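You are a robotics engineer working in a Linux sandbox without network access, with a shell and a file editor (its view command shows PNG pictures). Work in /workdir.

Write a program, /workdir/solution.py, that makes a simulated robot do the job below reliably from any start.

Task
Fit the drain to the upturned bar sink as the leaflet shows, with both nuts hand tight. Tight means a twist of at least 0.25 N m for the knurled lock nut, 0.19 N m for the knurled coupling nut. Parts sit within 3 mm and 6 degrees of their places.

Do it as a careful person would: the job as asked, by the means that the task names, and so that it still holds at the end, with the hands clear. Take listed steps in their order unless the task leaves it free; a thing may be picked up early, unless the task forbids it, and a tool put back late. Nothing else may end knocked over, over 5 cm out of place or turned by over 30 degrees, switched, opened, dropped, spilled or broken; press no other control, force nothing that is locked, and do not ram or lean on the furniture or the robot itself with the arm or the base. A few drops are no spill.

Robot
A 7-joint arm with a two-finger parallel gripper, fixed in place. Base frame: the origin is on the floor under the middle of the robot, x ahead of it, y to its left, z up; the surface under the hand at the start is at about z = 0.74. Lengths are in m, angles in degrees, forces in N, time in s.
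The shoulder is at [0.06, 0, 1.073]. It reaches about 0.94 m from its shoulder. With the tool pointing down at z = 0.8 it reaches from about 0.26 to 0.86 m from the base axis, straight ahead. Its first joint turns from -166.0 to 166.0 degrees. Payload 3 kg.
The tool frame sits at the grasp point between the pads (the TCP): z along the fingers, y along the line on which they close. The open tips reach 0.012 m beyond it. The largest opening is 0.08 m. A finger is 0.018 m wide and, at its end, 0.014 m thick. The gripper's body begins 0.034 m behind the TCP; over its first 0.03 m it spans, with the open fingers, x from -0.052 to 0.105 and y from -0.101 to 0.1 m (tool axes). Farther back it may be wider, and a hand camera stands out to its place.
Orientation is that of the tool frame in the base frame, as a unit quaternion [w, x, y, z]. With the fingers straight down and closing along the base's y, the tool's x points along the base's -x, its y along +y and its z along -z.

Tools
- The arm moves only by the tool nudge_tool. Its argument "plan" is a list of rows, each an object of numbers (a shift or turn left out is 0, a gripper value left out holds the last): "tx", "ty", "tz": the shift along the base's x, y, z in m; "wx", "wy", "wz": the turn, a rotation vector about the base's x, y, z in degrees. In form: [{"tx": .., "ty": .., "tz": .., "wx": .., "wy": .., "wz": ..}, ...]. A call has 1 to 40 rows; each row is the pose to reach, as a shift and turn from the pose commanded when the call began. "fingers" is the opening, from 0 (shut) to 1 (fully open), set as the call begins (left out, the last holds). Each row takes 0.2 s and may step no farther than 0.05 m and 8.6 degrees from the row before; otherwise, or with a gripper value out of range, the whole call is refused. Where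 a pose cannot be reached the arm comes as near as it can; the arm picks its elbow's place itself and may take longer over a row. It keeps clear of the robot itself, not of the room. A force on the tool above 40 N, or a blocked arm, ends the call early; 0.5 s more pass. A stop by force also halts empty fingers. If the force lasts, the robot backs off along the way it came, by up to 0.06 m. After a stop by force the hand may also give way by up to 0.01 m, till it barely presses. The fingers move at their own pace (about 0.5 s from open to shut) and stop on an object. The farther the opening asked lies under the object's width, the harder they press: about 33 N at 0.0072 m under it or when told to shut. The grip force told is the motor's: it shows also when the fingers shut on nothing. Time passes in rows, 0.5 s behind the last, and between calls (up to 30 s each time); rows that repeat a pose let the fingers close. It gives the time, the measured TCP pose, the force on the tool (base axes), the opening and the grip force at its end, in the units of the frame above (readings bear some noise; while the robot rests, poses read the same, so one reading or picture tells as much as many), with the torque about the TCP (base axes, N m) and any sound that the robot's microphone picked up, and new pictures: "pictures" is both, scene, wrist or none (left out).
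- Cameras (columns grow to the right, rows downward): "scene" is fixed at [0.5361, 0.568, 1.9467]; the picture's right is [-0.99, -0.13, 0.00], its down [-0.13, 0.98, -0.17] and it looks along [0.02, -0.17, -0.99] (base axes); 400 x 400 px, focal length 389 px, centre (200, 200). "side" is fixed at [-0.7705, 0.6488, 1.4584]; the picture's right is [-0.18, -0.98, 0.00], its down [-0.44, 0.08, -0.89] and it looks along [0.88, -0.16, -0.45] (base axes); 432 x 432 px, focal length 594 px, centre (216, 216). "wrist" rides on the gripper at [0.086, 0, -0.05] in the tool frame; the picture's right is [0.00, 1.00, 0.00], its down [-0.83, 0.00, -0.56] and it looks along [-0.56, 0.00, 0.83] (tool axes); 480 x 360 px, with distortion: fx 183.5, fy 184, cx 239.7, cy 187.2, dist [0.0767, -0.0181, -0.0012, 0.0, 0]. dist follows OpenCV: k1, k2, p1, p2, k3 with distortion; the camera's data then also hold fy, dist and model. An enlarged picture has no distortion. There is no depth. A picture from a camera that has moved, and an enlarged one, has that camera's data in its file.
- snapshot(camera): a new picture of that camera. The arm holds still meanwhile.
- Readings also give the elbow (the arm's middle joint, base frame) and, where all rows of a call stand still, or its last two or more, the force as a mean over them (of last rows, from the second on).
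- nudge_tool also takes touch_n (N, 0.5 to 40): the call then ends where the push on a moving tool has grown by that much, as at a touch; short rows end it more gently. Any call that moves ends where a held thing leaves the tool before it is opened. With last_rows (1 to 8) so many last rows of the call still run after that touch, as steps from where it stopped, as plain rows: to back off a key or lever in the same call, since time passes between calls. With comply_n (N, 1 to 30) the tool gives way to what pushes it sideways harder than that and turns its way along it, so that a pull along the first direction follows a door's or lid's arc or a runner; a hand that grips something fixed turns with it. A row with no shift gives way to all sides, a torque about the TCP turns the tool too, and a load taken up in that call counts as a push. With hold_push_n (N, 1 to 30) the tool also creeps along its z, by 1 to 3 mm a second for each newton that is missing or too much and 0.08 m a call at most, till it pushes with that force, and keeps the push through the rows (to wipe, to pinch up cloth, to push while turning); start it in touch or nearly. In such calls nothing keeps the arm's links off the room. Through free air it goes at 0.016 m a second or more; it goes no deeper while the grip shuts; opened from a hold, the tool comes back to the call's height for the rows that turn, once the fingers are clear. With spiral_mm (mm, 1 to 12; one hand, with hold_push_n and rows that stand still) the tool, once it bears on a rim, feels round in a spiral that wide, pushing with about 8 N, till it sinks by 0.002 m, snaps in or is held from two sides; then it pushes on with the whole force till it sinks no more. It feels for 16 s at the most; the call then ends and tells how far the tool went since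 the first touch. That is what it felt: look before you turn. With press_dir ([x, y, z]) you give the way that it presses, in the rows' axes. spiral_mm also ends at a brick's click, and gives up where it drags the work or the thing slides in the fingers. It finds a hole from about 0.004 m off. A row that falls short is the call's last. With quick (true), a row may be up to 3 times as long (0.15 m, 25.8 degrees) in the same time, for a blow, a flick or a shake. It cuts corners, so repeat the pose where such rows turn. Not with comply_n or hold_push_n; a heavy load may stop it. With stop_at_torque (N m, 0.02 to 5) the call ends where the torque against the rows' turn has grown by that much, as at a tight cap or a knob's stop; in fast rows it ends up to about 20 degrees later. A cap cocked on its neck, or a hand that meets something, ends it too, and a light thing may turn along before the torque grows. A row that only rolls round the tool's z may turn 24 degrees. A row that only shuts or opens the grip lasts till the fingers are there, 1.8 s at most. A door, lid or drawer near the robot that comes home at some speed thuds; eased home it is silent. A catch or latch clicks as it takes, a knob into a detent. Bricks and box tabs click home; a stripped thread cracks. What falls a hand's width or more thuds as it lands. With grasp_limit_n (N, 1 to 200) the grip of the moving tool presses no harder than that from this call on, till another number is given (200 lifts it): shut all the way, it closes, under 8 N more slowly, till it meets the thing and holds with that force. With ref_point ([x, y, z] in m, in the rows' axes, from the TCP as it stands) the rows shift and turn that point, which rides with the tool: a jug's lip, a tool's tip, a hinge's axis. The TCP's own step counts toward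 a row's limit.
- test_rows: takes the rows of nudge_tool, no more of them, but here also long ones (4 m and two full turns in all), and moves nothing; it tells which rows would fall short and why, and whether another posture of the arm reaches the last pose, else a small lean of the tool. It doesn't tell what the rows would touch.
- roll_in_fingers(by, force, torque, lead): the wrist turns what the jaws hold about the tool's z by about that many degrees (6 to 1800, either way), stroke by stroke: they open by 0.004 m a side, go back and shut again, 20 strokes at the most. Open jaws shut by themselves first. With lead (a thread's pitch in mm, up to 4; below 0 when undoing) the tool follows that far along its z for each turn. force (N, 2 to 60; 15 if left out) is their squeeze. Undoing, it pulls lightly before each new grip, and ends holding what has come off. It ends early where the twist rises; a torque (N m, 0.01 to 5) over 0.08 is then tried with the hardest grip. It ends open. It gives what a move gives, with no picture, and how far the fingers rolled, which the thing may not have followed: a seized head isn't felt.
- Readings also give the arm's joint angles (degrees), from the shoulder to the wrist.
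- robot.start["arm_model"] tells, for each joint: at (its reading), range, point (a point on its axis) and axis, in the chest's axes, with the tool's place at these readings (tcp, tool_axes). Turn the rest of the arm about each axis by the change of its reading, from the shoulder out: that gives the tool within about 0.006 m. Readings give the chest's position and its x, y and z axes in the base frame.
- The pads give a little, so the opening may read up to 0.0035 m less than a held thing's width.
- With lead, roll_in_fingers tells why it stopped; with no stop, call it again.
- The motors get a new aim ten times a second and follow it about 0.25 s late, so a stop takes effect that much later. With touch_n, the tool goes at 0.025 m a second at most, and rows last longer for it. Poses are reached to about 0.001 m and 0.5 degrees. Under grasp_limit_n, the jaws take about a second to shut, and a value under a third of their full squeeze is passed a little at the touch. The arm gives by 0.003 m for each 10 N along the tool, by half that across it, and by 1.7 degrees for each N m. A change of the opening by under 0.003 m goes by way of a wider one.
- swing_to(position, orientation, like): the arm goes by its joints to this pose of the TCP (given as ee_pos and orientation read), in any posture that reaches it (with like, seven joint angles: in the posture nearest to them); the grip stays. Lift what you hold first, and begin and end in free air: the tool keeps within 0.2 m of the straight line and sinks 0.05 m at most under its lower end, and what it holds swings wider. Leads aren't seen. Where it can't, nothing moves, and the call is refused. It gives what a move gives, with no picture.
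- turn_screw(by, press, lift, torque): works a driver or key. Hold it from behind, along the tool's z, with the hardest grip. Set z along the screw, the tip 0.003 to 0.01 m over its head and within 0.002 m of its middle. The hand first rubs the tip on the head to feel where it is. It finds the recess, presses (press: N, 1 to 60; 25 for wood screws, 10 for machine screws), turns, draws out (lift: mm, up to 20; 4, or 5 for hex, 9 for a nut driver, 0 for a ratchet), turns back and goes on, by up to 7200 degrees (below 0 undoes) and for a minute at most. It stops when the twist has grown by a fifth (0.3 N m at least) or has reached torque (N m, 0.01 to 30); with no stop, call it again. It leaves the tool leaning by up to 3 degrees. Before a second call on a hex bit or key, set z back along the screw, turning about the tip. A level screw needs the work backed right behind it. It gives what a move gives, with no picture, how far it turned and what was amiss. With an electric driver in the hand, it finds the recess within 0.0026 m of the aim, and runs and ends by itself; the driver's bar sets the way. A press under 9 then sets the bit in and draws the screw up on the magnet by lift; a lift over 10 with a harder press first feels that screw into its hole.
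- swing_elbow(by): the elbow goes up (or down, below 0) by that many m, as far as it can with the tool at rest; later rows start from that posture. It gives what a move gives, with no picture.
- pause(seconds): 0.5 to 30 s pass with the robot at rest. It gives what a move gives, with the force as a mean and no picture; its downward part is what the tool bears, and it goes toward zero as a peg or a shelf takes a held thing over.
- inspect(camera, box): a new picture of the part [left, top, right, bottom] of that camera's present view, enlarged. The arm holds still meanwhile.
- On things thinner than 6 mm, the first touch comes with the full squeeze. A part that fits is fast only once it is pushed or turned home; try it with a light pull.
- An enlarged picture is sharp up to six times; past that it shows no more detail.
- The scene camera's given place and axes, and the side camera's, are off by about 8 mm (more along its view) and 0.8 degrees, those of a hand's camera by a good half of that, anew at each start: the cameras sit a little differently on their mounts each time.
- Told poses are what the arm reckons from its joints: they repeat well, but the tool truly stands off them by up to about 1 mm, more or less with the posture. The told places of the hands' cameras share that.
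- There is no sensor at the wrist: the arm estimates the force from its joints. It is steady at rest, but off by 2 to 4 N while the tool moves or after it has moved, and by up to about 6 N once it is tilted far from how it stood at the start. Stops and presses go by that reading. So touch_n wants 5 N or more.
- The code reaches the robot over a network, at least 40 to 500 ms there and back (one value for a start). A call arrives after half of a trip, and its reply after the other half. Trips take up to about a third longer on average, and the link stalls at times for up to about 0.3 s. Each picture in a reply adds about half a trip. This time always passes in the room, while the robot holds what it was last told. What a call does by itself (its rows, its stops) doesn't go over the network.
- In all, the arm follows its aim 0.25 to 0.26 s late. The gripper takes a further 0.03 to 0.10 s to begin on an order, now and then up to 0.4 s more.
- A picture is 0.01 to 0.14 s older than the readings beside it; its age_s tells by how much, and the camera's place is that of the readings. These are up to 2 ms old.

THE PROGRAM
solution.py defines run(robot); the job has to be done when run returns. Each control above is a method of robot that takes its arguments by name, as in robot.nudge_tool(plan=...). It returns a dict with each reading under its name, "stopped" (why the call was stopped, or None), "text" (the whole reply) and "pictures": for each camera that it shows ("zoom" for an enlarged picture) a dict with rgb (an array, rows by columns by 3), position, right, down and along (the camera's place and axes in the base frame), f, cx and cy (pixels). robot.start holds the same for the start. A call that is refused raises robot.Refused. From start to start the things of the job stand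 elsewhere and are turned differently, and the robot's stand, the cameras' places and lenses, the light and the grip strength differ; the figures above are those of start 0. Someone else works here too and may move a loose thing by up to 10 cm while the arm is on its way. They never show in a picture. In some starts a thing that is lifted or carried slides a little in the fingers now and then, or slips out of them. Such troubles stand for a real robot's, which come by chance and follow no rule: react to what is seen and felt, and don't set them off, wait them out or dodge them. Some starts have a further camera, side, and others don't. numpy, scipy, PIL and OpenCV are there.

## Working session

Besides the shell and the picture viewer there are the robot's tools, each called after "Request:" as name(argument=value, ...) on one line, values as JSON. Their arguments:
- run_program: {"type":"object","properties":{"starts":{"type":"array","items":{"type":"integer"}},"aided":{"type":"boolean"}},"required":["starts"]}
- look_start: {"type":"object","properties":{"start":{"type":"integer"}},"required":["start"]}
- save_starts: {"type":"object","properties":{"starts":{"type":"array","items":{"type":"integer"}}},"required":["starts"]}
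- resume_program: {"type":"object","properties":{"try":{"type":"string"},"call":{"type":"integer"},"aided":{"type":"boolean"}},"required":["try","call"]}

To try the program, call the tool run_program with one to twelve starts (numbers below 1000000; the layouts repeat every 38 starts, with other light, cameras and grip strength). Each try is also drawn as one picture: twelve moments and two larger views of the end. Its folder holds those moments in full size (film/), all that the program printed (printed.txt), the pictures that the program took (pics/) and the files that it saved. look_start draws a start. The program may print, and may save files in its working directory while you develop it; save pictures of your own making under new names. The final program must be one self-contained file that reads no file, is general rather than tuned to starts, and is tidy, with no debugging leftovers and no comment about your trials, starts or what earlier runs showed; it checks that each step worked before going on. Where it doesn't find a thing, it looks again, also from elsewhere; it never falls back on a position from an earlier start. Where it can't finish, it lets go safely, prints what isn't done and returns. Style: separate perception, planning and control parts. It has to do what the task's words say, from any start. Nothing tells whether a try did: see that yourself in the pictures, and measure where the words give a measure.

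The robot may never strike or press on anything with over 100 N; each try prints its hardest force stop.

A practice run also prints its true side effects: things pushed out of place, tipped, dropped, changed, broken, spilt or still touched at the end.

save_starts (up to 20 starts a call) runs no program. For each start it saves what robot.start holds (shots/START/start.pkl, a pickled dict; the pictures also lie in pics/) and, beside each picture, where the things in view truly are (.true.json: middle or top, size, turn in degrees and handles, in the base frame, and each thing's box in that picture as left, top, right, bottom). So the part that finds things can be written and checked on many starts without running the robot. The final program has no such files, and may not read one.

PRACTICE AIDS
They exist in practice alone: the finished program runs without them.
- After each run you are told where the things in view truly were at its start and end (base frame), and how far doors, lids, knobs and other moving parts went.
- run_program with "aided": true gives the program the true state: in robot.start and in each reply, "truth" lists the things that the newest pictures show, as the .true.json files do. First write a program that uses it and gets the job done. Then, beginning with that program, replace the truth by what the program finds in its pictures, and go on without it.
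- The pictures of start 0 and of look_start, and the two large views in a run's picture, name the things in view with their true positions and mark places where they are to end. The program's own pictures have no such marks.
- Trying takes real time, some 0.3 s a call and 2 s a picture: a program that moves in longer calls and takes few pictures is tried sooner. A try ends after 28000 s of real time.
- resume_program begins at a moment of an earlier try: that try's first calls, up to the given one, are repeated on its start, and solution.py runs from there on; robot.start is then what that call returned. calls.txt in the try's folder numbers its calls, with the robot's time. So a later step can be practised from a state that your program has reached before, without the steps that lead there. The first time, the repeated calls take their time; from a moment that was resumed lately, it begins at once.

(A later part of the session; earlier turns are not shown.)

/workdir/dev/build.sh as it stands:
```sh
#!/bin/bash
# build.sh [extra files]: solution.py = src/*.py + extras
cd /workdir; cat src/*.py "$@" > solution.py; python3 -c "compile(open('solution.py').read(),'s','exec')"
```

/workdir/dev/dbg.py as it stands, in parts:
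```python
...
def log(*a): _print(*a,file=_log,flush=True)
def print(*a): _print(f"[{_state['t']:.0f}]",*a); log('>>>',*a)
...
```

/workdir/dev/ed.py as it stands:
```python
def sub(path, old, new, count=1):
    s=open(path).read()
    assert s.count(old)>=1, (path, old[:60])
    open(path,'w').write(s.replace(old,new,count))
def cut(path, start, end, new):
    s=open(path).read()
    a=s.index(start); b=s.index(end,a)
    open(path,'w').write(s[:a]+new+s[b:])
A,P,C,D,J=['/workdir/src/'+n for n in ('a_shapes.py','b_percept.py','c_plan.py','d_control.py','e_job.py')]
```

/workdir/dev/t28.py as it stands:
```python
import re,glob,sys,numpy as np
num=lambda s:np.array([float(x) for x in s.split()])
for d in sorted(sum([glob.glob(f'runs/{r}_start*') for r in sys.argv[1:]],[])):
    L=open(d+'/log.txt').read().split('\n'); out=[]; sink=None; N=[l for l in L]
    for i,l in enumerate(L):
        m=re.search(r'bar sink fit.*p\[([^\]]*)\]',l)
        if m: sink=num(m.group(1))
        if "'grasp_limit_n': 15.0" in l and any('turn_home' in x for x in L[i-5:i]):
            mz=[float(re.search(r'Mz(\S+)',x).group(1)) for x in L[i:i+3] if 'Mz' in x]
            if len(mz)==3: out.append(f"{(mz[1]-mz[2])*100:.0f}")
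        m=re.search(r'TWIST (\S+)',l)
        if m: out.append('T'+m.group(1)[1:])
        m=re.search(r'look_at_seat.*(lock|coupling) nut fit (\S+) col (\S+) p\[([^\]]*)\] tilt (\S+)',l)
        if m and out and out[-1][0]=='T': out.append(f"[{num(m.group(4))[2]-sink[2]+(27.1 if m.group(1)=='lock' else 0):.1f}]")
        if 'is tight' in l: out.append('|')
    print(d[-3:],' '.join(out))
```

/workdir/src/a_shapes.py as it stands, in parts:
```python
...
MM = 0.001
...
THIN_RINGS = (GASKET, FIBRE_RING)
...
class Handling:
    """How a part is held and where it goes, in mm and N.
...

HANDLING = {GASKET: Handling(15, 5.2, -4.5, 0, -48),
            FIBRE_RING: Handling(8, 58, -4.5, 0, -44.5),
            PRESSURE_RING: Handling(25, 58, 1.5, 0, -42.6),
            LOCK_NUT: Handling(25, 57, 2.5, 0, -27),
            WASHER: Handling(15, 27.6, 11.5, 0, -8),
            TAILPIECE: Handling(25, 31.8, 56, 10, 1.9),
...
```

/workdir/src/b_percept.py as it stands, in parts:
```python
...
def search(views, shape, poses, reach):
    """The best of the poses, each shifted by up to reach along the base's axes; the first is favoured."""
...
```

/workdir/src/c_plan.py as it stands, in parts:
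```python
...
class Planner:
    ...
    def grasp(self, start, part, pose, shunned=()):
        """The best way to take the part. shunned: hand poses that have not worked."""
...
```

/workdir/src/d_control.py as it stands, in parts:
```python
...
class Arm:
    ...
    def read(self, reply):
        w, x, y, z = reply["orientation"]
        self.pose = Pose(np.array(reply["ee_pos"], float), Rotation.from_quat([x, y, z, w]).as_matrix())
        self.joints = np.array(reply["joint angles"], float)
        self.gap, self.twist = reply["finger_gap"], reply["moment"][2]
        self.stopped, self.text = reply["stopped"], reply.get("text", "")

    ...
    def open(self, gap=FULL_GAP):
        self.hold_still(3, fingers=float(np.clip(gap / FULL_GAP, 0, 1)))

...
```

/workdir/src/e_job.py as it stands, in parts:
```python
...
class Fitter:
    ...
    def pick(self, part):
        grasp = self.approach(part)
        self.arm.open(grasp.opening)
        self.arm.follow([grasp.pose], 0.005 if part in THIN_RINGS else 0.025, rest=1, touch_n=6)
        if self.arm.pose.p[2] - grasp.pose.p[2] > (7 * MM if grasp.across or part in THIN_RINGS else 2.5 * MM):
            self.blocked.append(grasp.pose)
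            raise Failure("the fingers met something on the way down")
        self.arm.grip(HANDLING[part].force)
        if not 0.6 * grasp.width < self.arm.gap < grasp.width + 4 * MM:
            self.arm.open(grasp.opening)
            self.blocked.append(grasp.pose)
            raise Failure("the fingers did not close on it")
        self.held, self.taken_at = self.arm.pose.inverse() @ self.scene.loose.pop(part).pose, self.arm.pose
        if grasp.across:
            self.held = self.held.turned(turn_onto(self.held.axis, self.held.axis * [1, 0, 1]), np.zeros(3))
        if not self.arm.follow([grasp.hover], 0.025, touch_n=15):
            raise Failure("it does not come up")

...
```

Request:
run_program(starts=[123,124,125,126,127,128,129,130,131,132,133,134])

```text
start 123: the program ran to its end; ended at 1066 s after 493 calls; force stops 0; side effects: none; picture: runs/053_start123/film.png
truly, at the start (base frame, m): rubber gasket middle [0.166, 0.619, 0.759], turned -45.0 degrees; fibre friction ring middle [0.103, 0.711, 0.758], turned -45.0 degrees; pressure ring middle [0.25, 0.85, 0.753], turned 148.0 degrees; flanged washer middle [0.639, 0.233, 0.758], turned -6.0 degrees; chrome tailpiece middle [0.456, 0.291, 0.794], turned 38.0 degrees; knurled lock nut middle [0.144, 0.784, 0.755], turned -173.0 degrees; knurled coupling nut middle [0.654, 0.433, 0.757], turned -46.0 degrees; bar sink middle [0.392, 0.491, 0.828], turned -45.0 degrees
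truly, at the end (base frame, m): rubber gasket middle [0.391, 0.49, 0.861], turned -71.0 degrees; fibre friction ring middle [0.392, 0.49, 0.863], turned -52.0 degrees; pressure ring middle [0.39, 0.49, 0.869], turned -31.0 degrees; flanged washer middle [0.391, 0.491, 0.908], turned 26.0 degrees; chrome tailpiece middle [0.391, 0.491, 0.954], turned 41.0 degrees; knurled lock nut middle [0.391, 0.49, 0.88], turned 138.0 degrees; knurled coupling nut middle [0.391, 0.49, 0.907], turned 151.0 degrees; bar sink middle [0.391, 0.49, 0.828], turned -48.0 degrees; drain job board middle [0.385, 0.484, 0.749], turned -45.0 degrees
[117] The rubber gasket is in its place.
[176] The fibre friction ring is in its place.
[239] The pressure ring is in its place.
[292] The knurled lock nut is in its place.
[527] The knurled lock nut is tight: it took 0.83 N m.
[610] The flanged washer is in its place.
[660] The chrome tailpiece is in its place.
[716] The knurled coupling nut is in its place.
[1062] The knurled coupling nut is tight: it took 0.91 N m.

start 124: the program ran to its end; ended at 1096 s after 510 calls; force stops 1, the hardest at 40 N; side effects: none; picture: runs/053_start124/film.png
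truly, at the start (base frame, m): rubber gasket middle [0.131, 0.513, 0.759], turned -45.0 degrees; fibre friction ring middle [0.067, 0.605, 0.758], turned -45.0 degrees; pressure ring middle [0.255, 0.719, 0.752], turned -50.0 degrees; flanged washer middle [0.527, 0.059, 0.758], turned 151.0 degrees; chrome tailpiece middle [0.547, 0.189, 0.794], turned 144.0 degrees; knurled lock nut middle [0.139, 0.658, 0.755], turned -19.0 degrees; knurled coupling nut middle [0.381, 0.136, 0.757], turned -100.0 degrees; bar sink middle [0.357, 0.385, 0.828], turned -45.0 degrees; drain job board middle [0.35, 0.378, 0.749], turned -45.0 degrees
truly, at the end (base frame, m): rubber gasket middle [0.355, 0.381, 0.861], turned -75.0 degrees; fibre friction ring middle [0.355, 0.382, 0.863], turned -56.0 degrees; pressure ring middle [0.355, 0.382, 0.869], turned -63.0 degrees; flanged washer middle [0.355, 0.382, 0.908], turned -150.0 degrees; chrome tailpiece middle [0.355, 0.382, 0.954], turned 175.0 degrees; knurled lock nut middle [0.355, 0.382, 0.88], turned -59.0 degrees; knurled coupling nut middle [0.355, 0.382, 0.907], turned 109.0 degrees; bar sink middle [0.355, 0.382, 0.828], turned -46.0 degrees; drain job board middle [0.35, 0.378, 0.749], turned -45.0 degrees
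[120] The rubber gasket is in its place.
[184] The fibre friction ring is in its place.
[237] The pressure ring is in its place.
[270] The knurled lock nut: it slipped out of the fingers.
[360] The knurled lock nut is in its place.
[591] The knurled lock nut is tight: it took 0.90 N m.
[653] The flanged washer is in its place.
[703] The chrome tailpiece is in its place.
[759] The knurled coupling nut is in its place.
[1091] The knurled coupling nut is tight: it took 0.67 N m.

start 125: the program ran to its end; ended at 995 s after 536 calls; force stops 0; side effects: none; picture: runs/053_start125/film.png
truly, at the start (base frame, m): rubber gasket middle [0.06, 0.583, 0.759], turned -45.0 degrees; fibre friction ring middle [-0.004, 0.675, 0.758], turned -45.0 degrees; pressure ring middle [0.187, 0.776, 0.753], turned 38.0 degrees; flanged washer middle [0.42, 0.348, 0.758], turned 135.0 degrees; chrome tailpiece middle [0.482, 0.262, 0.794], turned -54.0 degrees; knurled lock nut middle [0.113, 0.7, 0.755], turned -113.0 degrees; knurled coupling nut middle [0.556, 0.203, 0.757], turned 73.0 degrees; bar sink middle [0.286, 0.456, 0.828], turned -45.0 degrees; drain job board middle [0.279, 0.449, 0.749], turned -45.0 degrees
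truly, at the end (base frame, m): rubber gasket middle [0.286, 0.454, 0.861], turned -74.0 degrees; fibre friction ring middle [0.286, 0.454, 0.863], turned -67.0 degrees; pressure ring middle [0.285, 0.455, 0.869], turned 16.0 degrees; flanged washer middle [0.286, 0.455, 0.908], turned 80.0 degrees; chrome tailpiece middle [0.287, 0.454, 0.954], turned -24.0 degrees; knurled lock nut middle [0.286, 0.455, 0.88], turned -151.0 degrees; knurled coupling nut middle [0.286, 0.455, 0.907], turned -68.0 degrees; bar sink middle [0.286, 0.455, 0.828], turned -46.0 degrees; drain job board middle [0.279, 0.449, 0.749], turned -45.0 degrees
[91] The rubber gasket: it slipped out of the fingers.
[180] The rubber gasket is in its place.
[233] The fibre friction ring is in its place.
[279] The pressure ring is in its place.
[320] The knurled lock nut is in its place.
[521] The knurled lock nut is tight: it took 0.51 N m.
[584] The flanged washer is in its place.
[626] The chrome tailpiece is in its place.
[642] The knurled coupling nut: it is not where it seemed to be.
[697] The knurled coupling nut is in its place.
[992] The knurled coupling nut is tight: it took 0.56 N m.

start 126: the program ran to its end; ended at 958 s after 510 calls; force stops 0; side effects: none; picture: runs/053_start126/film.png
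truly, at the start (base frame, m): rubber gasket middle [0.166, 0.619, 0.759], turned -45.0 degrees; fibre friction ring middle [0.103, 0.711, 0.758], turned -45.0 degrees; pressure ring middle [0.267, 0.75, 0.753], turned -91.0 degrees; flanged washer middle [0.516, 0.325, 0.758], turned 177.0 degrees; chrome tailpiece middle [0.551, 0.172, 0.794], turned -144.0 degrees; knurled lock nut middle [0.187, 0.817, 0.755], turned 123.0 degrees; knurled coupling nut middle [0.616, 0.267, 0.757], turned 61.0 degrees; bar sink middle [0.392, 0.491, 0.828], turned -45.0 degrees
truly, at the end (base frame, m): rubber gasket middle [0.393, 0.489, 0.861], turned -69.0 degrees; fibre friction ring middle [0.393, 0.489, 0.863], turned -50.0 degrees; pressure ring middle [0.393, 0.489, 0.869], turned -118.0 degrees; flanged washer middle [0.392, 0.489, 0.908], turned 151.0 degrees; chrome tailpiece middle [0.392, 0.489, 0.954], turned -108.0 degrees; knurled lock nut middle [0.393, 0.489, 0.88], turned 87.0 degrees; knurled coupling nut middle [0.393, 0.489, 0.907], turned -89.0 degrees; bar sink middle [0.393, 0.489, 0.828], turned -46.0 degrees; drain job board middle [0.385, 0.484, 0.749], turned -45.0 degrees
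[104] The rubber gasket is in its place.
[157] The fibre friction ring is in its place.
[173] The pressure ring: it is not where it seemed to be.
[234] The pressure ring is in its place.
[281] The knurled lock nut is in its place.
[493] The knurled lock nut is tight: it took 0.47 N m.
[549] The flanged washer is in its place.
[594] The chrome tailpiece is in its place.
[645] The knurled coupling nut is in its place.
[955] The knurled coupling nut is tight: it took 0.76 N m.

start 127: the program ran to its end; ended at 937 s after 501 calls; force stops 0; side effects: none; picture: runs/053_start127/film.png
truly, at the start (base frame, m): rubber gasket middle [0.131, 0.513, 0.759], turned -45.0 degrees; fibre friction ring middle [0.067, 0.605, 0.758], turned -45.0 degrees; pressure ring middle [0.021, 0.505, 0.753], turned -31.0 degrees; flanged washer middle [0.65, 0.204, 0.758], turned 169.0 degrees; chrome tailpiece middle [0.584, 0.109, 0.794], turned -12.0 degrees; knurled lock nut middle [0.338, 0.638, 0.754], turned 15.0 degrees; knurled coupling nut middle [0.402, 0.167, 0.757], turned 74.0 degrees; bar sink middle [0.357, 0.385, 0.828], turned -45.0 degrees
truly, at the end (base frame, m): rubber gasket middle [0.353, 0.389, 0.861], turned -77.0 degrees; fibre friction ring middle [0.353, 0.389, 0.863], turned -60.0 degrees; pressure ring middle [0.353, 0.389, 0.869], turned -82.0 degrees; flanged washer middle [0.354, 0.389, 0.908], turned -143.0 degrees; chrome tailpiece middle [0.354, 0.389, 0.954], turned 28.0 degrees; knurled lock nut middle [0.353, 0.389, 0.88], turned -5.0 degrees; knurled coupling nut middle [0.353, 0.389, 0.907], turned -95.0 degrees; bar sink middle [0.353, 0.389, 0.828], turned -50.0 degrees; drain job board middle [0.35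, 0.378, 0.749], turned -45.0 degrees
[107] The rubber gasket is in its place.
[160] The fibre friction ring is in its place.
[209] The pressure ring is in its place.
[254] The knurled lock nut is in its place.
[478] The knurled lock nut is tight: it took 0.79 N m.
[543] The flanged washer is in its place.
[587] The chrome tailpiece is in its place.
[636] The knurled coupling nut is in its place.
[934] The knurled coupling nut is tight: it took 0.58 N m.

start 128: the program ran to its end; ended at 991 s after 503 calls; force stops 0; side effects: none; picture: runs/053_start128/film.png
truly, at the start (base frame, m): rubber gasket middle [0.131, 0.513, 0.759], turned -45.0 degrees; fibre friction ring middle [0.067, 0.605, 0.758], turned -45.0 degrees; pressure ring middle [0.214, 0.543, 0.753], turned 57.0 degrees; flanged washer middle [0.531, 0.161, 0.758], turned -137.0 degrees; chrome tailpiece middle [0.598, 0.062, 0.794], turned -136.0 degrees; knurled lock nut middle [0.139, 0.735, 0.755], turned 19.0 degrees; knurled coupling nut middle [0.532, 0.267, 0.757], turned 22.0 degrees; bar sink middle [0.357, 0.385, 0.828], turned -45.0 degrees
truly, at the end (base frame, m): rubber gasket middle [0.355, 0.384, 0.861], turned -76.0 degrees; fibre friction ring middle [0.355, 0.384, 0.863], turned -59.0 degrees; pressure ring middle [0.355, 0.384, 0.869], turned 132.0 degrees; flanged washer middle [0.355, 0.384, 0.908], turned -77.0 degrees; chrome tailpiece middle [0.355, 0.384, 0.954], turned -93.0 degrees; knurled lock nut middle [0.355, 0.384, 0.88], turned -34.0 degrees; knurled coupling nut middle [0.355, 0.384, 0.907], turned 177.0 degrees; bar sink middle [0.355, 0.384, 0.828], turned -49.0 degrees; drain job board middle [0.35, 0.378, 0.749],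 turned -45.0 degrees
[115] The rubber gasket is in its place.
[173] The fibre friction ring is in its place.
[224] The pressure ring is in its place.
[273] The knurled lock nut is in its place.
[490] The knurled lock nut is tight: it took 0.68 N m.
[551] The flanged washer is in its place.
[600] The chrome tailpiece is in its place.
[660] The knurled coupling nut is in its place.
[988] The knurled coupling nut is tight: it took 0.66 N m.

start 129: the program ran to its end; ended at 921 s after 485 calls; force stops 0; side effects: none; picture: runs/053_start129/film.png
truly, at the start (base frame, m): rubber gasket middle [0.202, 0.654, 0.759], turned -45.0 degrees; fibre friction ring middle [0.138, 0.746, 0.758], turned -45.0 degrees; pressure ring middle [0.312, 0.756, 0.753], turned 149.0 degrees; flanged washer middle [0.73, 0.265, 0.758], turned -62.0 degrees; chrome tailpiece middle [0.465, 0.262, 0.794], turned 127.0 degrees; knurled lock nut middle [0.216, 0.847, 0.755], turned -163.0 degrees; knurled coupling nut middle [0.597, 0.236, 0.757], turned -64.0 degrees
truly, at the end (base frame, m): rubber gasket middle [0.427, 0.523, 0.861], turned -73.0 degrees; fibre friction ring middle [0.428, 0.523, 0.863], turned -64.0 degrees; pressure ring middle [0.428, 0.524, 0.869], turned 125.0 degrees; flanged washer middle [0.427, 0.525, 0.908], turned -29.0 degrees; chrome tailpiece middle [0.428, 0.524, 0.954], turned 148.0 degrees; knurled lock nut middle [0.427, 0.524, 0.88], turned 37.0 degrees; knurled coupling nut middle [0.427, 0.524, 0.907], turned 146.0 degrees; bar sink middle [0.427, 0.524, 0.828], turned -48.0 degrees; drain job board middle [0.421, 0.52, 0.749], turned -45.0 degrees
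[113] The rubber gasket is in its place.
[166] The fibre friction ring is in its place.
[210] The pressure ring is in its place.
[262] The knurled lock nut is in its place.
[467] The knurled lock nut is tight: it took 0.50 N m.
[525] The flanged washer is in its place.
[567] The chrome tailpiece is in its place.
[617] The knurled coupling nut is in its place.
[918] The knurled coupling nut is tight: it took 0.47 N m.

start 130: the program ran to its end; ended at 1155 s after 557 calls; force stops 0; side effects: none; picture: runs/053_start130/film.png
truly, at the start (base frame, m): rubber gasket middle [0.166, 0.548, 0.759], turned -45.0 degrees; fibre friction ring middle [0.103, 0.64, 0.758], turned -45.0 degrees; pressure ring middle [0.28, 0.591, 0.753], turned 110.0 degrees; flanged washer middle [0.453, 0.218, 0.758], turned -165.0 degrees; chrome tailpiece middle [0.643, 0.223, 0.794], turned 100.0 degrees; knurled lock nut middle [0.221, 0.739, 0.755], turned 86.0 degrees; knurled coupling nut middle [0.692, 0.167, 0.757], turned 51.0 degrees; bar sink middle [0.392, 0.421, 0.828], turned -45.0 degrees
truly, at the end (base frame, m): rubber gasket middle [0.388, 0.421, 0.861], turned -85.0 degrees; fibre friction ring middle [0.389, 0.422, 0.863], turned -55.0 degrees; pressure ring middle [0.388, 0.421, 0.869], turned 146.0 degrees; flanged washer middle [0.389, 0.421, 0.908], turned 135.0 degrees; chrome tailpiece middle [0.389, 0.421, 0.954], turned 129.0 degrees; knurled lock nut middle [0.389, 0.421, 0.88], turned 38.0 degrees; knurled coupling nut middle [0.389, 0.421, 0.907], turned -83.0 degrees; bar sink middle [0.389, 0.421, 0.828], turned -48.0 degrees; drain job board middle [0.385, 0.414, 0.749], turned -45.0 degrees
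[112] The rubber gasket is in its place.
[165] The fibre friction ring is in its place.
[212] The pressure ring is in its place.
[262] The knurled lock nut is in its place.
[479] The knurled lock nut is tight: it took 0.82 N m.
[517] The flanged washer: it slipped out of the fingers.
[553] The flanged washer: it is not where it seemed to be.
[639] The flanged washer is in its place.
[685] The chrome tailpiece is in its place.
[719] The knurled coupling nut: it slipped out of the fingers.
[822] The knurled coupling nut is in its place.
[1152] The knurled coupling nut is tight: it took 1.03 N m.

start 131: the program ran to its end; ended at 889 s after 491 calls; force stops 0; side effects: none; picture: runs/053_start131/film.png
truly, at the start (base frame, m): rubber gasket middle [0.237, 0.619, 0.759], turned -45.0 degrees; fibre friction ring middle [0.173, 0.711, 0.758], turned -45.0 degrees; pressure ring middle [0.272, 0.689, 0.753], turned -137.0 degrees; flanged washer middle [0.779, 0.267, 0.758], turned -119.0 degrees; chrome tailpiece middle [0.717, 0.39, 0.794], turned 160.0 degrees; knurled lock nut middle [0.283, 0.803, 0.755], turned -66.0 degrees; knurled coupling nut middle [0.759, 0.166, 0.757], turned 146.0 degrees
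truly, at the end (base frame, m): rubber gasket middle [0.46, 0.49, 0.861], turned -73.0 degrees; fibre friction ring middle [0.461, 0.489, 0.863], turned -65.0 degrees; pressure ring middle [0.461, 0.49, 0.869], turned -165.0 degrees; flanged washer middle [0.461, 0.49, 0.908], turned -89.0 degrees; chrome tailpiece middle [0.461, 0.49, 0.954], turned -180.0 degrees; knurled lock nut middle [0.461, 0.49, 0.88], turned -105.0 degrees; knurled coupling nut middle [0.461, 0.49, 0.907], turned 3.0 degrees; bar sink middle [0.461, 0.49, 0.828], turned -47.0 degrees; drain job board middle [0.456, 0.484, 0.749], turned -45.0 degrees
[95] The rubber gasket is in its place.
[145] The fibre friction ring is in its place.
[190] The pressure ring is in its place.
[204] The knurled lock nut: it is not where it seemed to be.
[258] The knurled lock nut is in its place.
[455] The knurled lock nut is tight: it took 0.84 N m.
[501] The flanged washer is in its place.
[554] The chrome tailpiece is in its place.
[602] The knurled coupling nut is in its place.
[887] The knurled coupling nut is tight: it took 0.95 N m.

start 132: the program ran to its end; ended at 1046 s after 479 calls; force stops 0; side effects: none; picture: runs/053_start132/film.png
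truly, at the start (base frame, m): rubber gasket middle [0.095, 0.548, 0.759], turned -45.0 degrees; fibre friction ring middle [0.032, 0.64, 0.758], turned -45.0 degrees; pressure ring middle [0.197, 0.645, 0.753], turned -60.0 degrees; flanged washer middle [0.545, 0.255, 0.758], turned -43.0 degrees; chrome tailpiece middle [0.608, 0.308, 0.794], turned 106.0 degrees; knurled lock nut middle [0.229, 0.731, 0.755], turned -25.0 degrees; knurled coupling nut middle [0.6, 0.188, 0.757], turned 62.0 degrees; bar sink middle [0.322, 0.421, 0.828], turned -45.0 degrees
truly, at the end (base frame, m): rubber gasket middle [0.32, 0.421, 0.861], turned -71.0 degrees; fibre friction ring middle [0.321, 0.421, 0.863], turned -55.0 degrees; pressure ring middle [0.32, 0.42, 0.869], turned -86.0 degrees; flanged washer middle [0.321, 0.421, 0.908], turned -13.0 degrees; chrome tailpiece middle [0.321, 0.421, 0.954], turned 134.0 degrees; knurled lock nut middle [0.32, 0.421, 0.88], turned -64.0 degrees; knurled coupling nut middle [0.32, 0.421, 0.907], turned -79.0 degrees; bar sink middle [0.32, 0.421, 0.828], turned -47.0 degrees; drain job board middle [0.314, 0.414, 0.749], turned -45.0 degrees
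[124] The rubber gasket is in its place.
[186] The fibre friction ring is in its place.
[239] The pressure ring is in its place.
[291] The knurled lock nut is in its place.
[525] The knurled lock nut is tight: it took 0.75 N m.
[584] The flanged washer is in its place.
[634] The chrome tailpiece is in its place.
[696] The knurled coupling nut is in its place.
[1042] The knurled coupling nut is tight: it took 0.72 N m.

start 133: the program ran to its end; ended at 1007 s after 495 calls; force stops 0; side effects: none; picture: runs/053_start133/film.png
truly, at the start (base frame, m): rubber gasket middle [0.202, 0.583, 0.759], turned -45.0 degrees; fibre friction ring middle [0.138, 0.675, 0.758], turned -45.0 degrees; pressure ring middle [0.168, 0.479, 0.753], turned 153.0 degrees; flanged washer middle [0.71, 0.325, 0.758], turned -91.0 degrees; chrome tailpiece middle [0.69, 0.412, 0.794], turned -108.0 degrees; knurled lock nut middle [0.239, 0.817, 0.755], turned 110.0 degrees; knurled coupling nut middle [0.694, 0.14, 0.757], turned -123.0 degrees
truly, at the end (base frame, m): rubber gasket middle [0.425, 0.456, 0.861], turned -68.0 degrees; fibre friction ring middle [0.426, 0.457, 0.863], turned -66.0 degrees; pressure ring middle [0.426, 0.457, 0.869], turned 122.0 degrees; flanged washer middle [0.426, 0.457, 0.908], turned -67.0 degrees; chrome tailpiece middle [0.426, 0.456, 0.954], turned -91.0 degrees; knurled lock nut middle [0.426, 0.456, 0.88], turned 65.0 degrees; knurled coupling nut middle [0.426, 0.456, 0.907], turned 96.0 degrees; bar sink middle [0.426, 0.456, 0.828], turned -47.0 degrees; drain job board middle [0.42, 0.449, 0.749], turned -45.0 degrees
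[114] The rubber gasket is in its place.
[173] The fibre friction ring is in its place.
[221] The pressure ring is in its place.
[270] The knurled lock nut is in its place.
[509] The knurled lock nut is tight: it took 0.66 N m.
[574] The flanged washer is in its place.
[619] The chrome tailpiece is in its place.
[674] The knurled coupling nut is in its place.
[1004] The knurled coupling nut is tight: it took 0.85 N m.

start 134: the program ran to its end; ended at 874 s after 479 calls; force stops 0; side effects: none; picture: runs/053_start134/film.png
truly, at the start (base frame, m): rubber gasket middle [0.237, 0.548, 0.759], turned -45.0 degrees; fibre friction ring middle [0.173, 0.64, 0.758], turned -45.0 degrees; pressure ring middle [0.129, 0.539, 0.753], turned -161.0 degrees; flanged washer middle [0.624, 0.261, 0.758], turned -148.0 degrees; chrome tailpiece middle [0.728, 0.241, 0.794], turned -35.0 degrees; knurled lock nut middle [0.303, 0.775, 0.755], turned 46.0 degrees; knurled coupling nut middle [0.512, 0.139, 0.757], turned 8.0 degrees; bar sink middle [0.463, 0.421, 0.828], turned -45.0 degrees
truly, at the end (base frame, m): rubber gasket middle [0.463, 0.419, 0.861], turned -72.0 degrees; fibre friction ring middle [0.463, 0.42, 0.863], turned -67.0 degrees; pressure ring middle [0.464, 0.42, 0.869], turned 158.0 degrees; flanged washer middle [0.463, 0.42, 0.908], turned -97.0 degrees; chrome tailpiece middle [0.463, 0.42, 0.954], turned -10.0 degrees; knurled lock nut middle [0.463, 0.42, 0.88], turned 0.0 degrees; knurled coupling nut middle [0.463, 0.42, 0.907], turned -144.0 degrees; bar sink middle [0.463, 0.42, 0.828], turned -46.0 degrees; drain job board middle [0.456, 0.414, 0.749], turned -45.0 degrees
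[98] The rubber gasket is in its place.
[151] The fibre friction ring is in its place.
[199] The pressure ring is in its place.
[243] The knurled lock nut is in its place.
[442] The knurled lock nut is tight: it took 0.77 N m.
[487] The flanged washer is in its place.
[527] The chrome tailpiece is in its place.
[572] The knurled coupling nut is in its place.
[872] The knurled coupling nut is tight: it took 0.99 N m.
```

```bash
cd /workdir; grep -B6 -A4 "passed its limit" runs/053_start*/log.txt | cut -c1-260; python3 dev/t28.py 053 2>&1 | tail -30
```

```text
runs/053_start124/log.txt-   [79] nudge n8  p[106.7 502.1 869.8] F[-0.8 -1.2  1.4] Mz0.04 g80.1/0.1 j3 20 
runs/053_start124/log.txt-   [84] nudge n20 {'touch_n': 10} p[106.5 502.8 795. ] F[-0.2 -1.5  2.6] Mz0.25 g80.1/0.0 j3 15 
runs/053_start124/log.txt-  #17 confirm 0.7s scale 4.3: rubber gasket fit 0.78 col 1.00 p[130.6 512.5 759.9] tilt 0.6
runs/053_start124/log.txt-  grasp 3.1s polar [504.6  84.8 765.6  27.4   0.   -0. ] open 11 body 38
runs/053_start124/log.txt-   [87] nudge n3 {'touch_n': 10} p[106.6 502.7 796.1] F[-1.2 -1.2  1.5] Mz0.16 g80.1/0.0 j3 16 
runs/053_start124/log.txt-   [89] nudge n3 {'fingers': 0.14} p[106.6 502.7 796. ] F[-1.4 -1.3  1. ] Mz0.16 g11.2/0.1 j3 16 
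runs/053_start124/log.txt:   [96] nudge n32 {'touch_n': 6} p[106.4 502.8 769.3] F[-1.4 -1.3  1.5] Mz0.11 g11.2/0.1 j3 13 stopped in row 30: the force on the tool passed its limit at 40 N (the readings are from a
runs/053_start124/log.txt-   [98] nudge n8 {'fingers': 0.0, 'grasp_limit_n': 15.0} p[106.5 503.  769.3] F[-1.2 -1.2  1.6] Mz0.07 g5.6/14.0 j3 13 
runs/053_start124/log.txt-   [100] nudge n6 {'touch_n': 15} p[106.2 502.4 795.3] F[-1.4 -0.9  0.8] Mz0.19 g5.6/14.1 j3 16 
runs/053_start124/log.txt-  placing 3.0s polar [31.6 -0.2 -0.6]
runs/053_start124/log.txt-   [106] nudge n18  p[331.6 387.8 929.5] F[-1.1 -1.6  1.4] Mz0.0 g5.6/14.5 j3 11 
123 -3 6 1 4 2 1 0 4 T.86 T.79 [0.6] | -2 14 -7 3 -1 6 -1 10 -5 0 -1 1 -2 0 2 0 -3 40 8 T.97 T.85 [0.7] |
124 0 -4 4 -7 -2 -1 -3 24 T.94 T.86 [-0.3] | 1 19 -4 2 10 -2 17 2 -2 9 7 8 -7 3 11 -1 2 5 T.60 T.75 [2.2] |
125 4 -2 15 -8 8 4 -2 34 T.55 T.46 [-0.2] | 10 -8 -4 4 -7 4 2 2 -25 16 1 5 -11 -1 9 3 6 14 31 T.69 T.42 [0.5] |
126 5 -2 0 -2 1 1 -5 22 T.46 T.47 [1.0] | 10 -14 5 19 -21 25 2 13 -16 17 -4 20 7 18 11 16 -10 T.18 8 T.70 T.82 [0.9] |
127 0 0 6 5 -4 2 -1 T.21 21 T.76 T.82 [1.3] | 9 4 -7 -1 -8 5 6 -7 -4 -10 3 0 2 0 -19 6 -5 23 21 T.69 T.46 [1.3] |
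128 -1 4 0 3 0 -13 9 38 T.70 T.66 [0.3] | -4 21 -4 -8 16 -1 -9 -11 -6 -16 -1 5 10 -31 -1 17 3 T.14 -2 T.74 T.57 [0.8] |
129 -3 3 -3 7 7 -9 1 39 T.53 T.48 [0.4] | -5 -6 2 11 2 -4 3 -4 -3 12 -3 -6 12 -9 5 -2 9 31 7 T.52 T.42 [1.8] |
130 3 0 -5 -2 -7 0 -9 2 T.87 T.77 [-0.2] | -8 16 1 17 -8 3 18 -8 -1 21 -3 5 -1 9 1 -2 -16 T.19 36 T.10 T.97 [0.8] |
131 5 -5 8 4 3 -13 4 26 T.85 T.82 [-0.5] | 16 -1 30 4 -2 15 6 4 -4 -5 7 -2 -3 -2 18 -2 4 10 T.97 T.93 [0.9] |
132 2 11 -2 -1 -7 -5 0 28 T.64 T.86 [0.1] | 2 3 5 -2 10 1 9 18 -9 3 -2 -13 -2 -6 -15 -3 2 33 12 T.69 T.75 [2.1] |
133 0 34 -6 7 -5 -22 -28 T.21 16 T.72 T.60 [0.7] | -6 8 -2 -13 39 -17 -22 -13 -4 5 -20 -8 6 37 -1 5 13 39 -13 T.81 T.89 [1.8] |
134 4 -3 -4 -6 7 -20 11 30 T.72 T.81 [-0.6] | -2 -10 -3 7 0 -14 1 8 2 -1 1 20 -6 3 1 2 30 T.04 26 T.98 T.00 [1.1] |
```

```bash
cd /workdir && cat > /tmp/c2.py <<'E'
import re,glob,numpy as np
R=[]
for f in sorted(glob.glob('runs/05[0-3]_start*/log.txt')):
    L=open(f).read().split('\n')
    i=next(i for i,l in enumerate(L) if 'grasp_limit_n' in l)
    z=float(re.search(r'p\[([^\]]*)\]',L[i])[1].split()[2])
    g=[l for l in L[:i] if l.startswith('  grasp')][-1]; gz=float(re.search(r'polar \[([^\]]*)\]',g)[1].split()[2])
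    s=float(re.search(r'sink \[([^\]]*)\]',[l for l in L if 'measure_sink' in l][0])[1].split()[2])
    R.append((z,z-gz,z-(s-158+20)))
R=np.array(R); print(np.percentile(R,[0,5,25,50,75,95,100],axis=0).T.round(1))
E
python3 /tmp/c2.py
```

```text
[[ 7.687e+02  7.690e+02  7.693e+02  7.695e+02  7.697e+02  7.701e+02
   7.701e+02]
 [ 3.000e+00  3.700e+00  4.300e+00  4.600e+00  5.000e+00  5.600e+00
   5.700e+00]
 [-1.300e+00 -8.000e-01 -2.000e-01  2.000e-01  4.000e-01  9.000e-01
   1.300e+00]]
```

```bash
cd /workdir && cat > /tmp/e.py <<'E'
exec(open('/workdir/dev/ed.py').read())
sub(A,"GASKET: Handling(15, 5.2, -4.5, 0, -48)","GASKET: Handling(15, 5.2, -1.0, 0, -48)")
sub(J,"0.005 if part in THIN_RINGS else 0.025","0.007 if part in THIN_RINGS else 0.025")
sub(J,"(7 * MM if grasp.across or part in THIN_RINGS else 2.5 * MM)","(7 * MM if grasp.across else 2.5 * MM - min(0, HANDLING[part].toe))")
E
python3 /tmp/e.py; grep -n "toe" src/*.py; awk 'length>120' src/*.py
```

```text
src/a_shapes.py:287:    width: what the fingers close on. toe: the height of the fingertips over the part's foot.
src/a_shapes.py:291:    def __init__(self, force, width, toe, entry, seat):
src/a_shapes.py:293:        self.width, self.toe, self.entry, self.seat = np.array([width, toe, entry, seat]) * MM
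src/c_plan.py:307:            hand = Pose(pose.p + (handling.toe + tip_depth(lean) - part.height / 2) * axis + aside * R[:, 1], R)
src/c_plan.py:308:            hover = hand.shifted((part.height - handling.toe + 0.022) * axis)
src/e_job.py:273:        if self.arm.pose.p[2] - grasp.pose.p[2] > (7 * MM if grasp.across else 2.5 * MM - min(0, HANDLING[part].toe)):
```

```bash
cd /workdir && cat > /tmp/e.py <<'E'
exec(open('/workdir/dev/ed.py').read())
sub(J,"""        if self.arm.pose.p[2] - grasp.pose.p[2] > (7 * MM if grasp.across else 2.5 * MM - min(0, HANDLING[part].toe)):
""","""        may_fall_short = 7 * MM if grasp.across else 2.5 * MM - min(0.0, HANDLING[part].toe)
        if self.arm.pose.p[2] - grasp.pose.p[2] > may_fall_short:
""")
E
python3 /tmp/e.py; bash dev/build.sh dev/dbg.py
```

```text
(no output)
```

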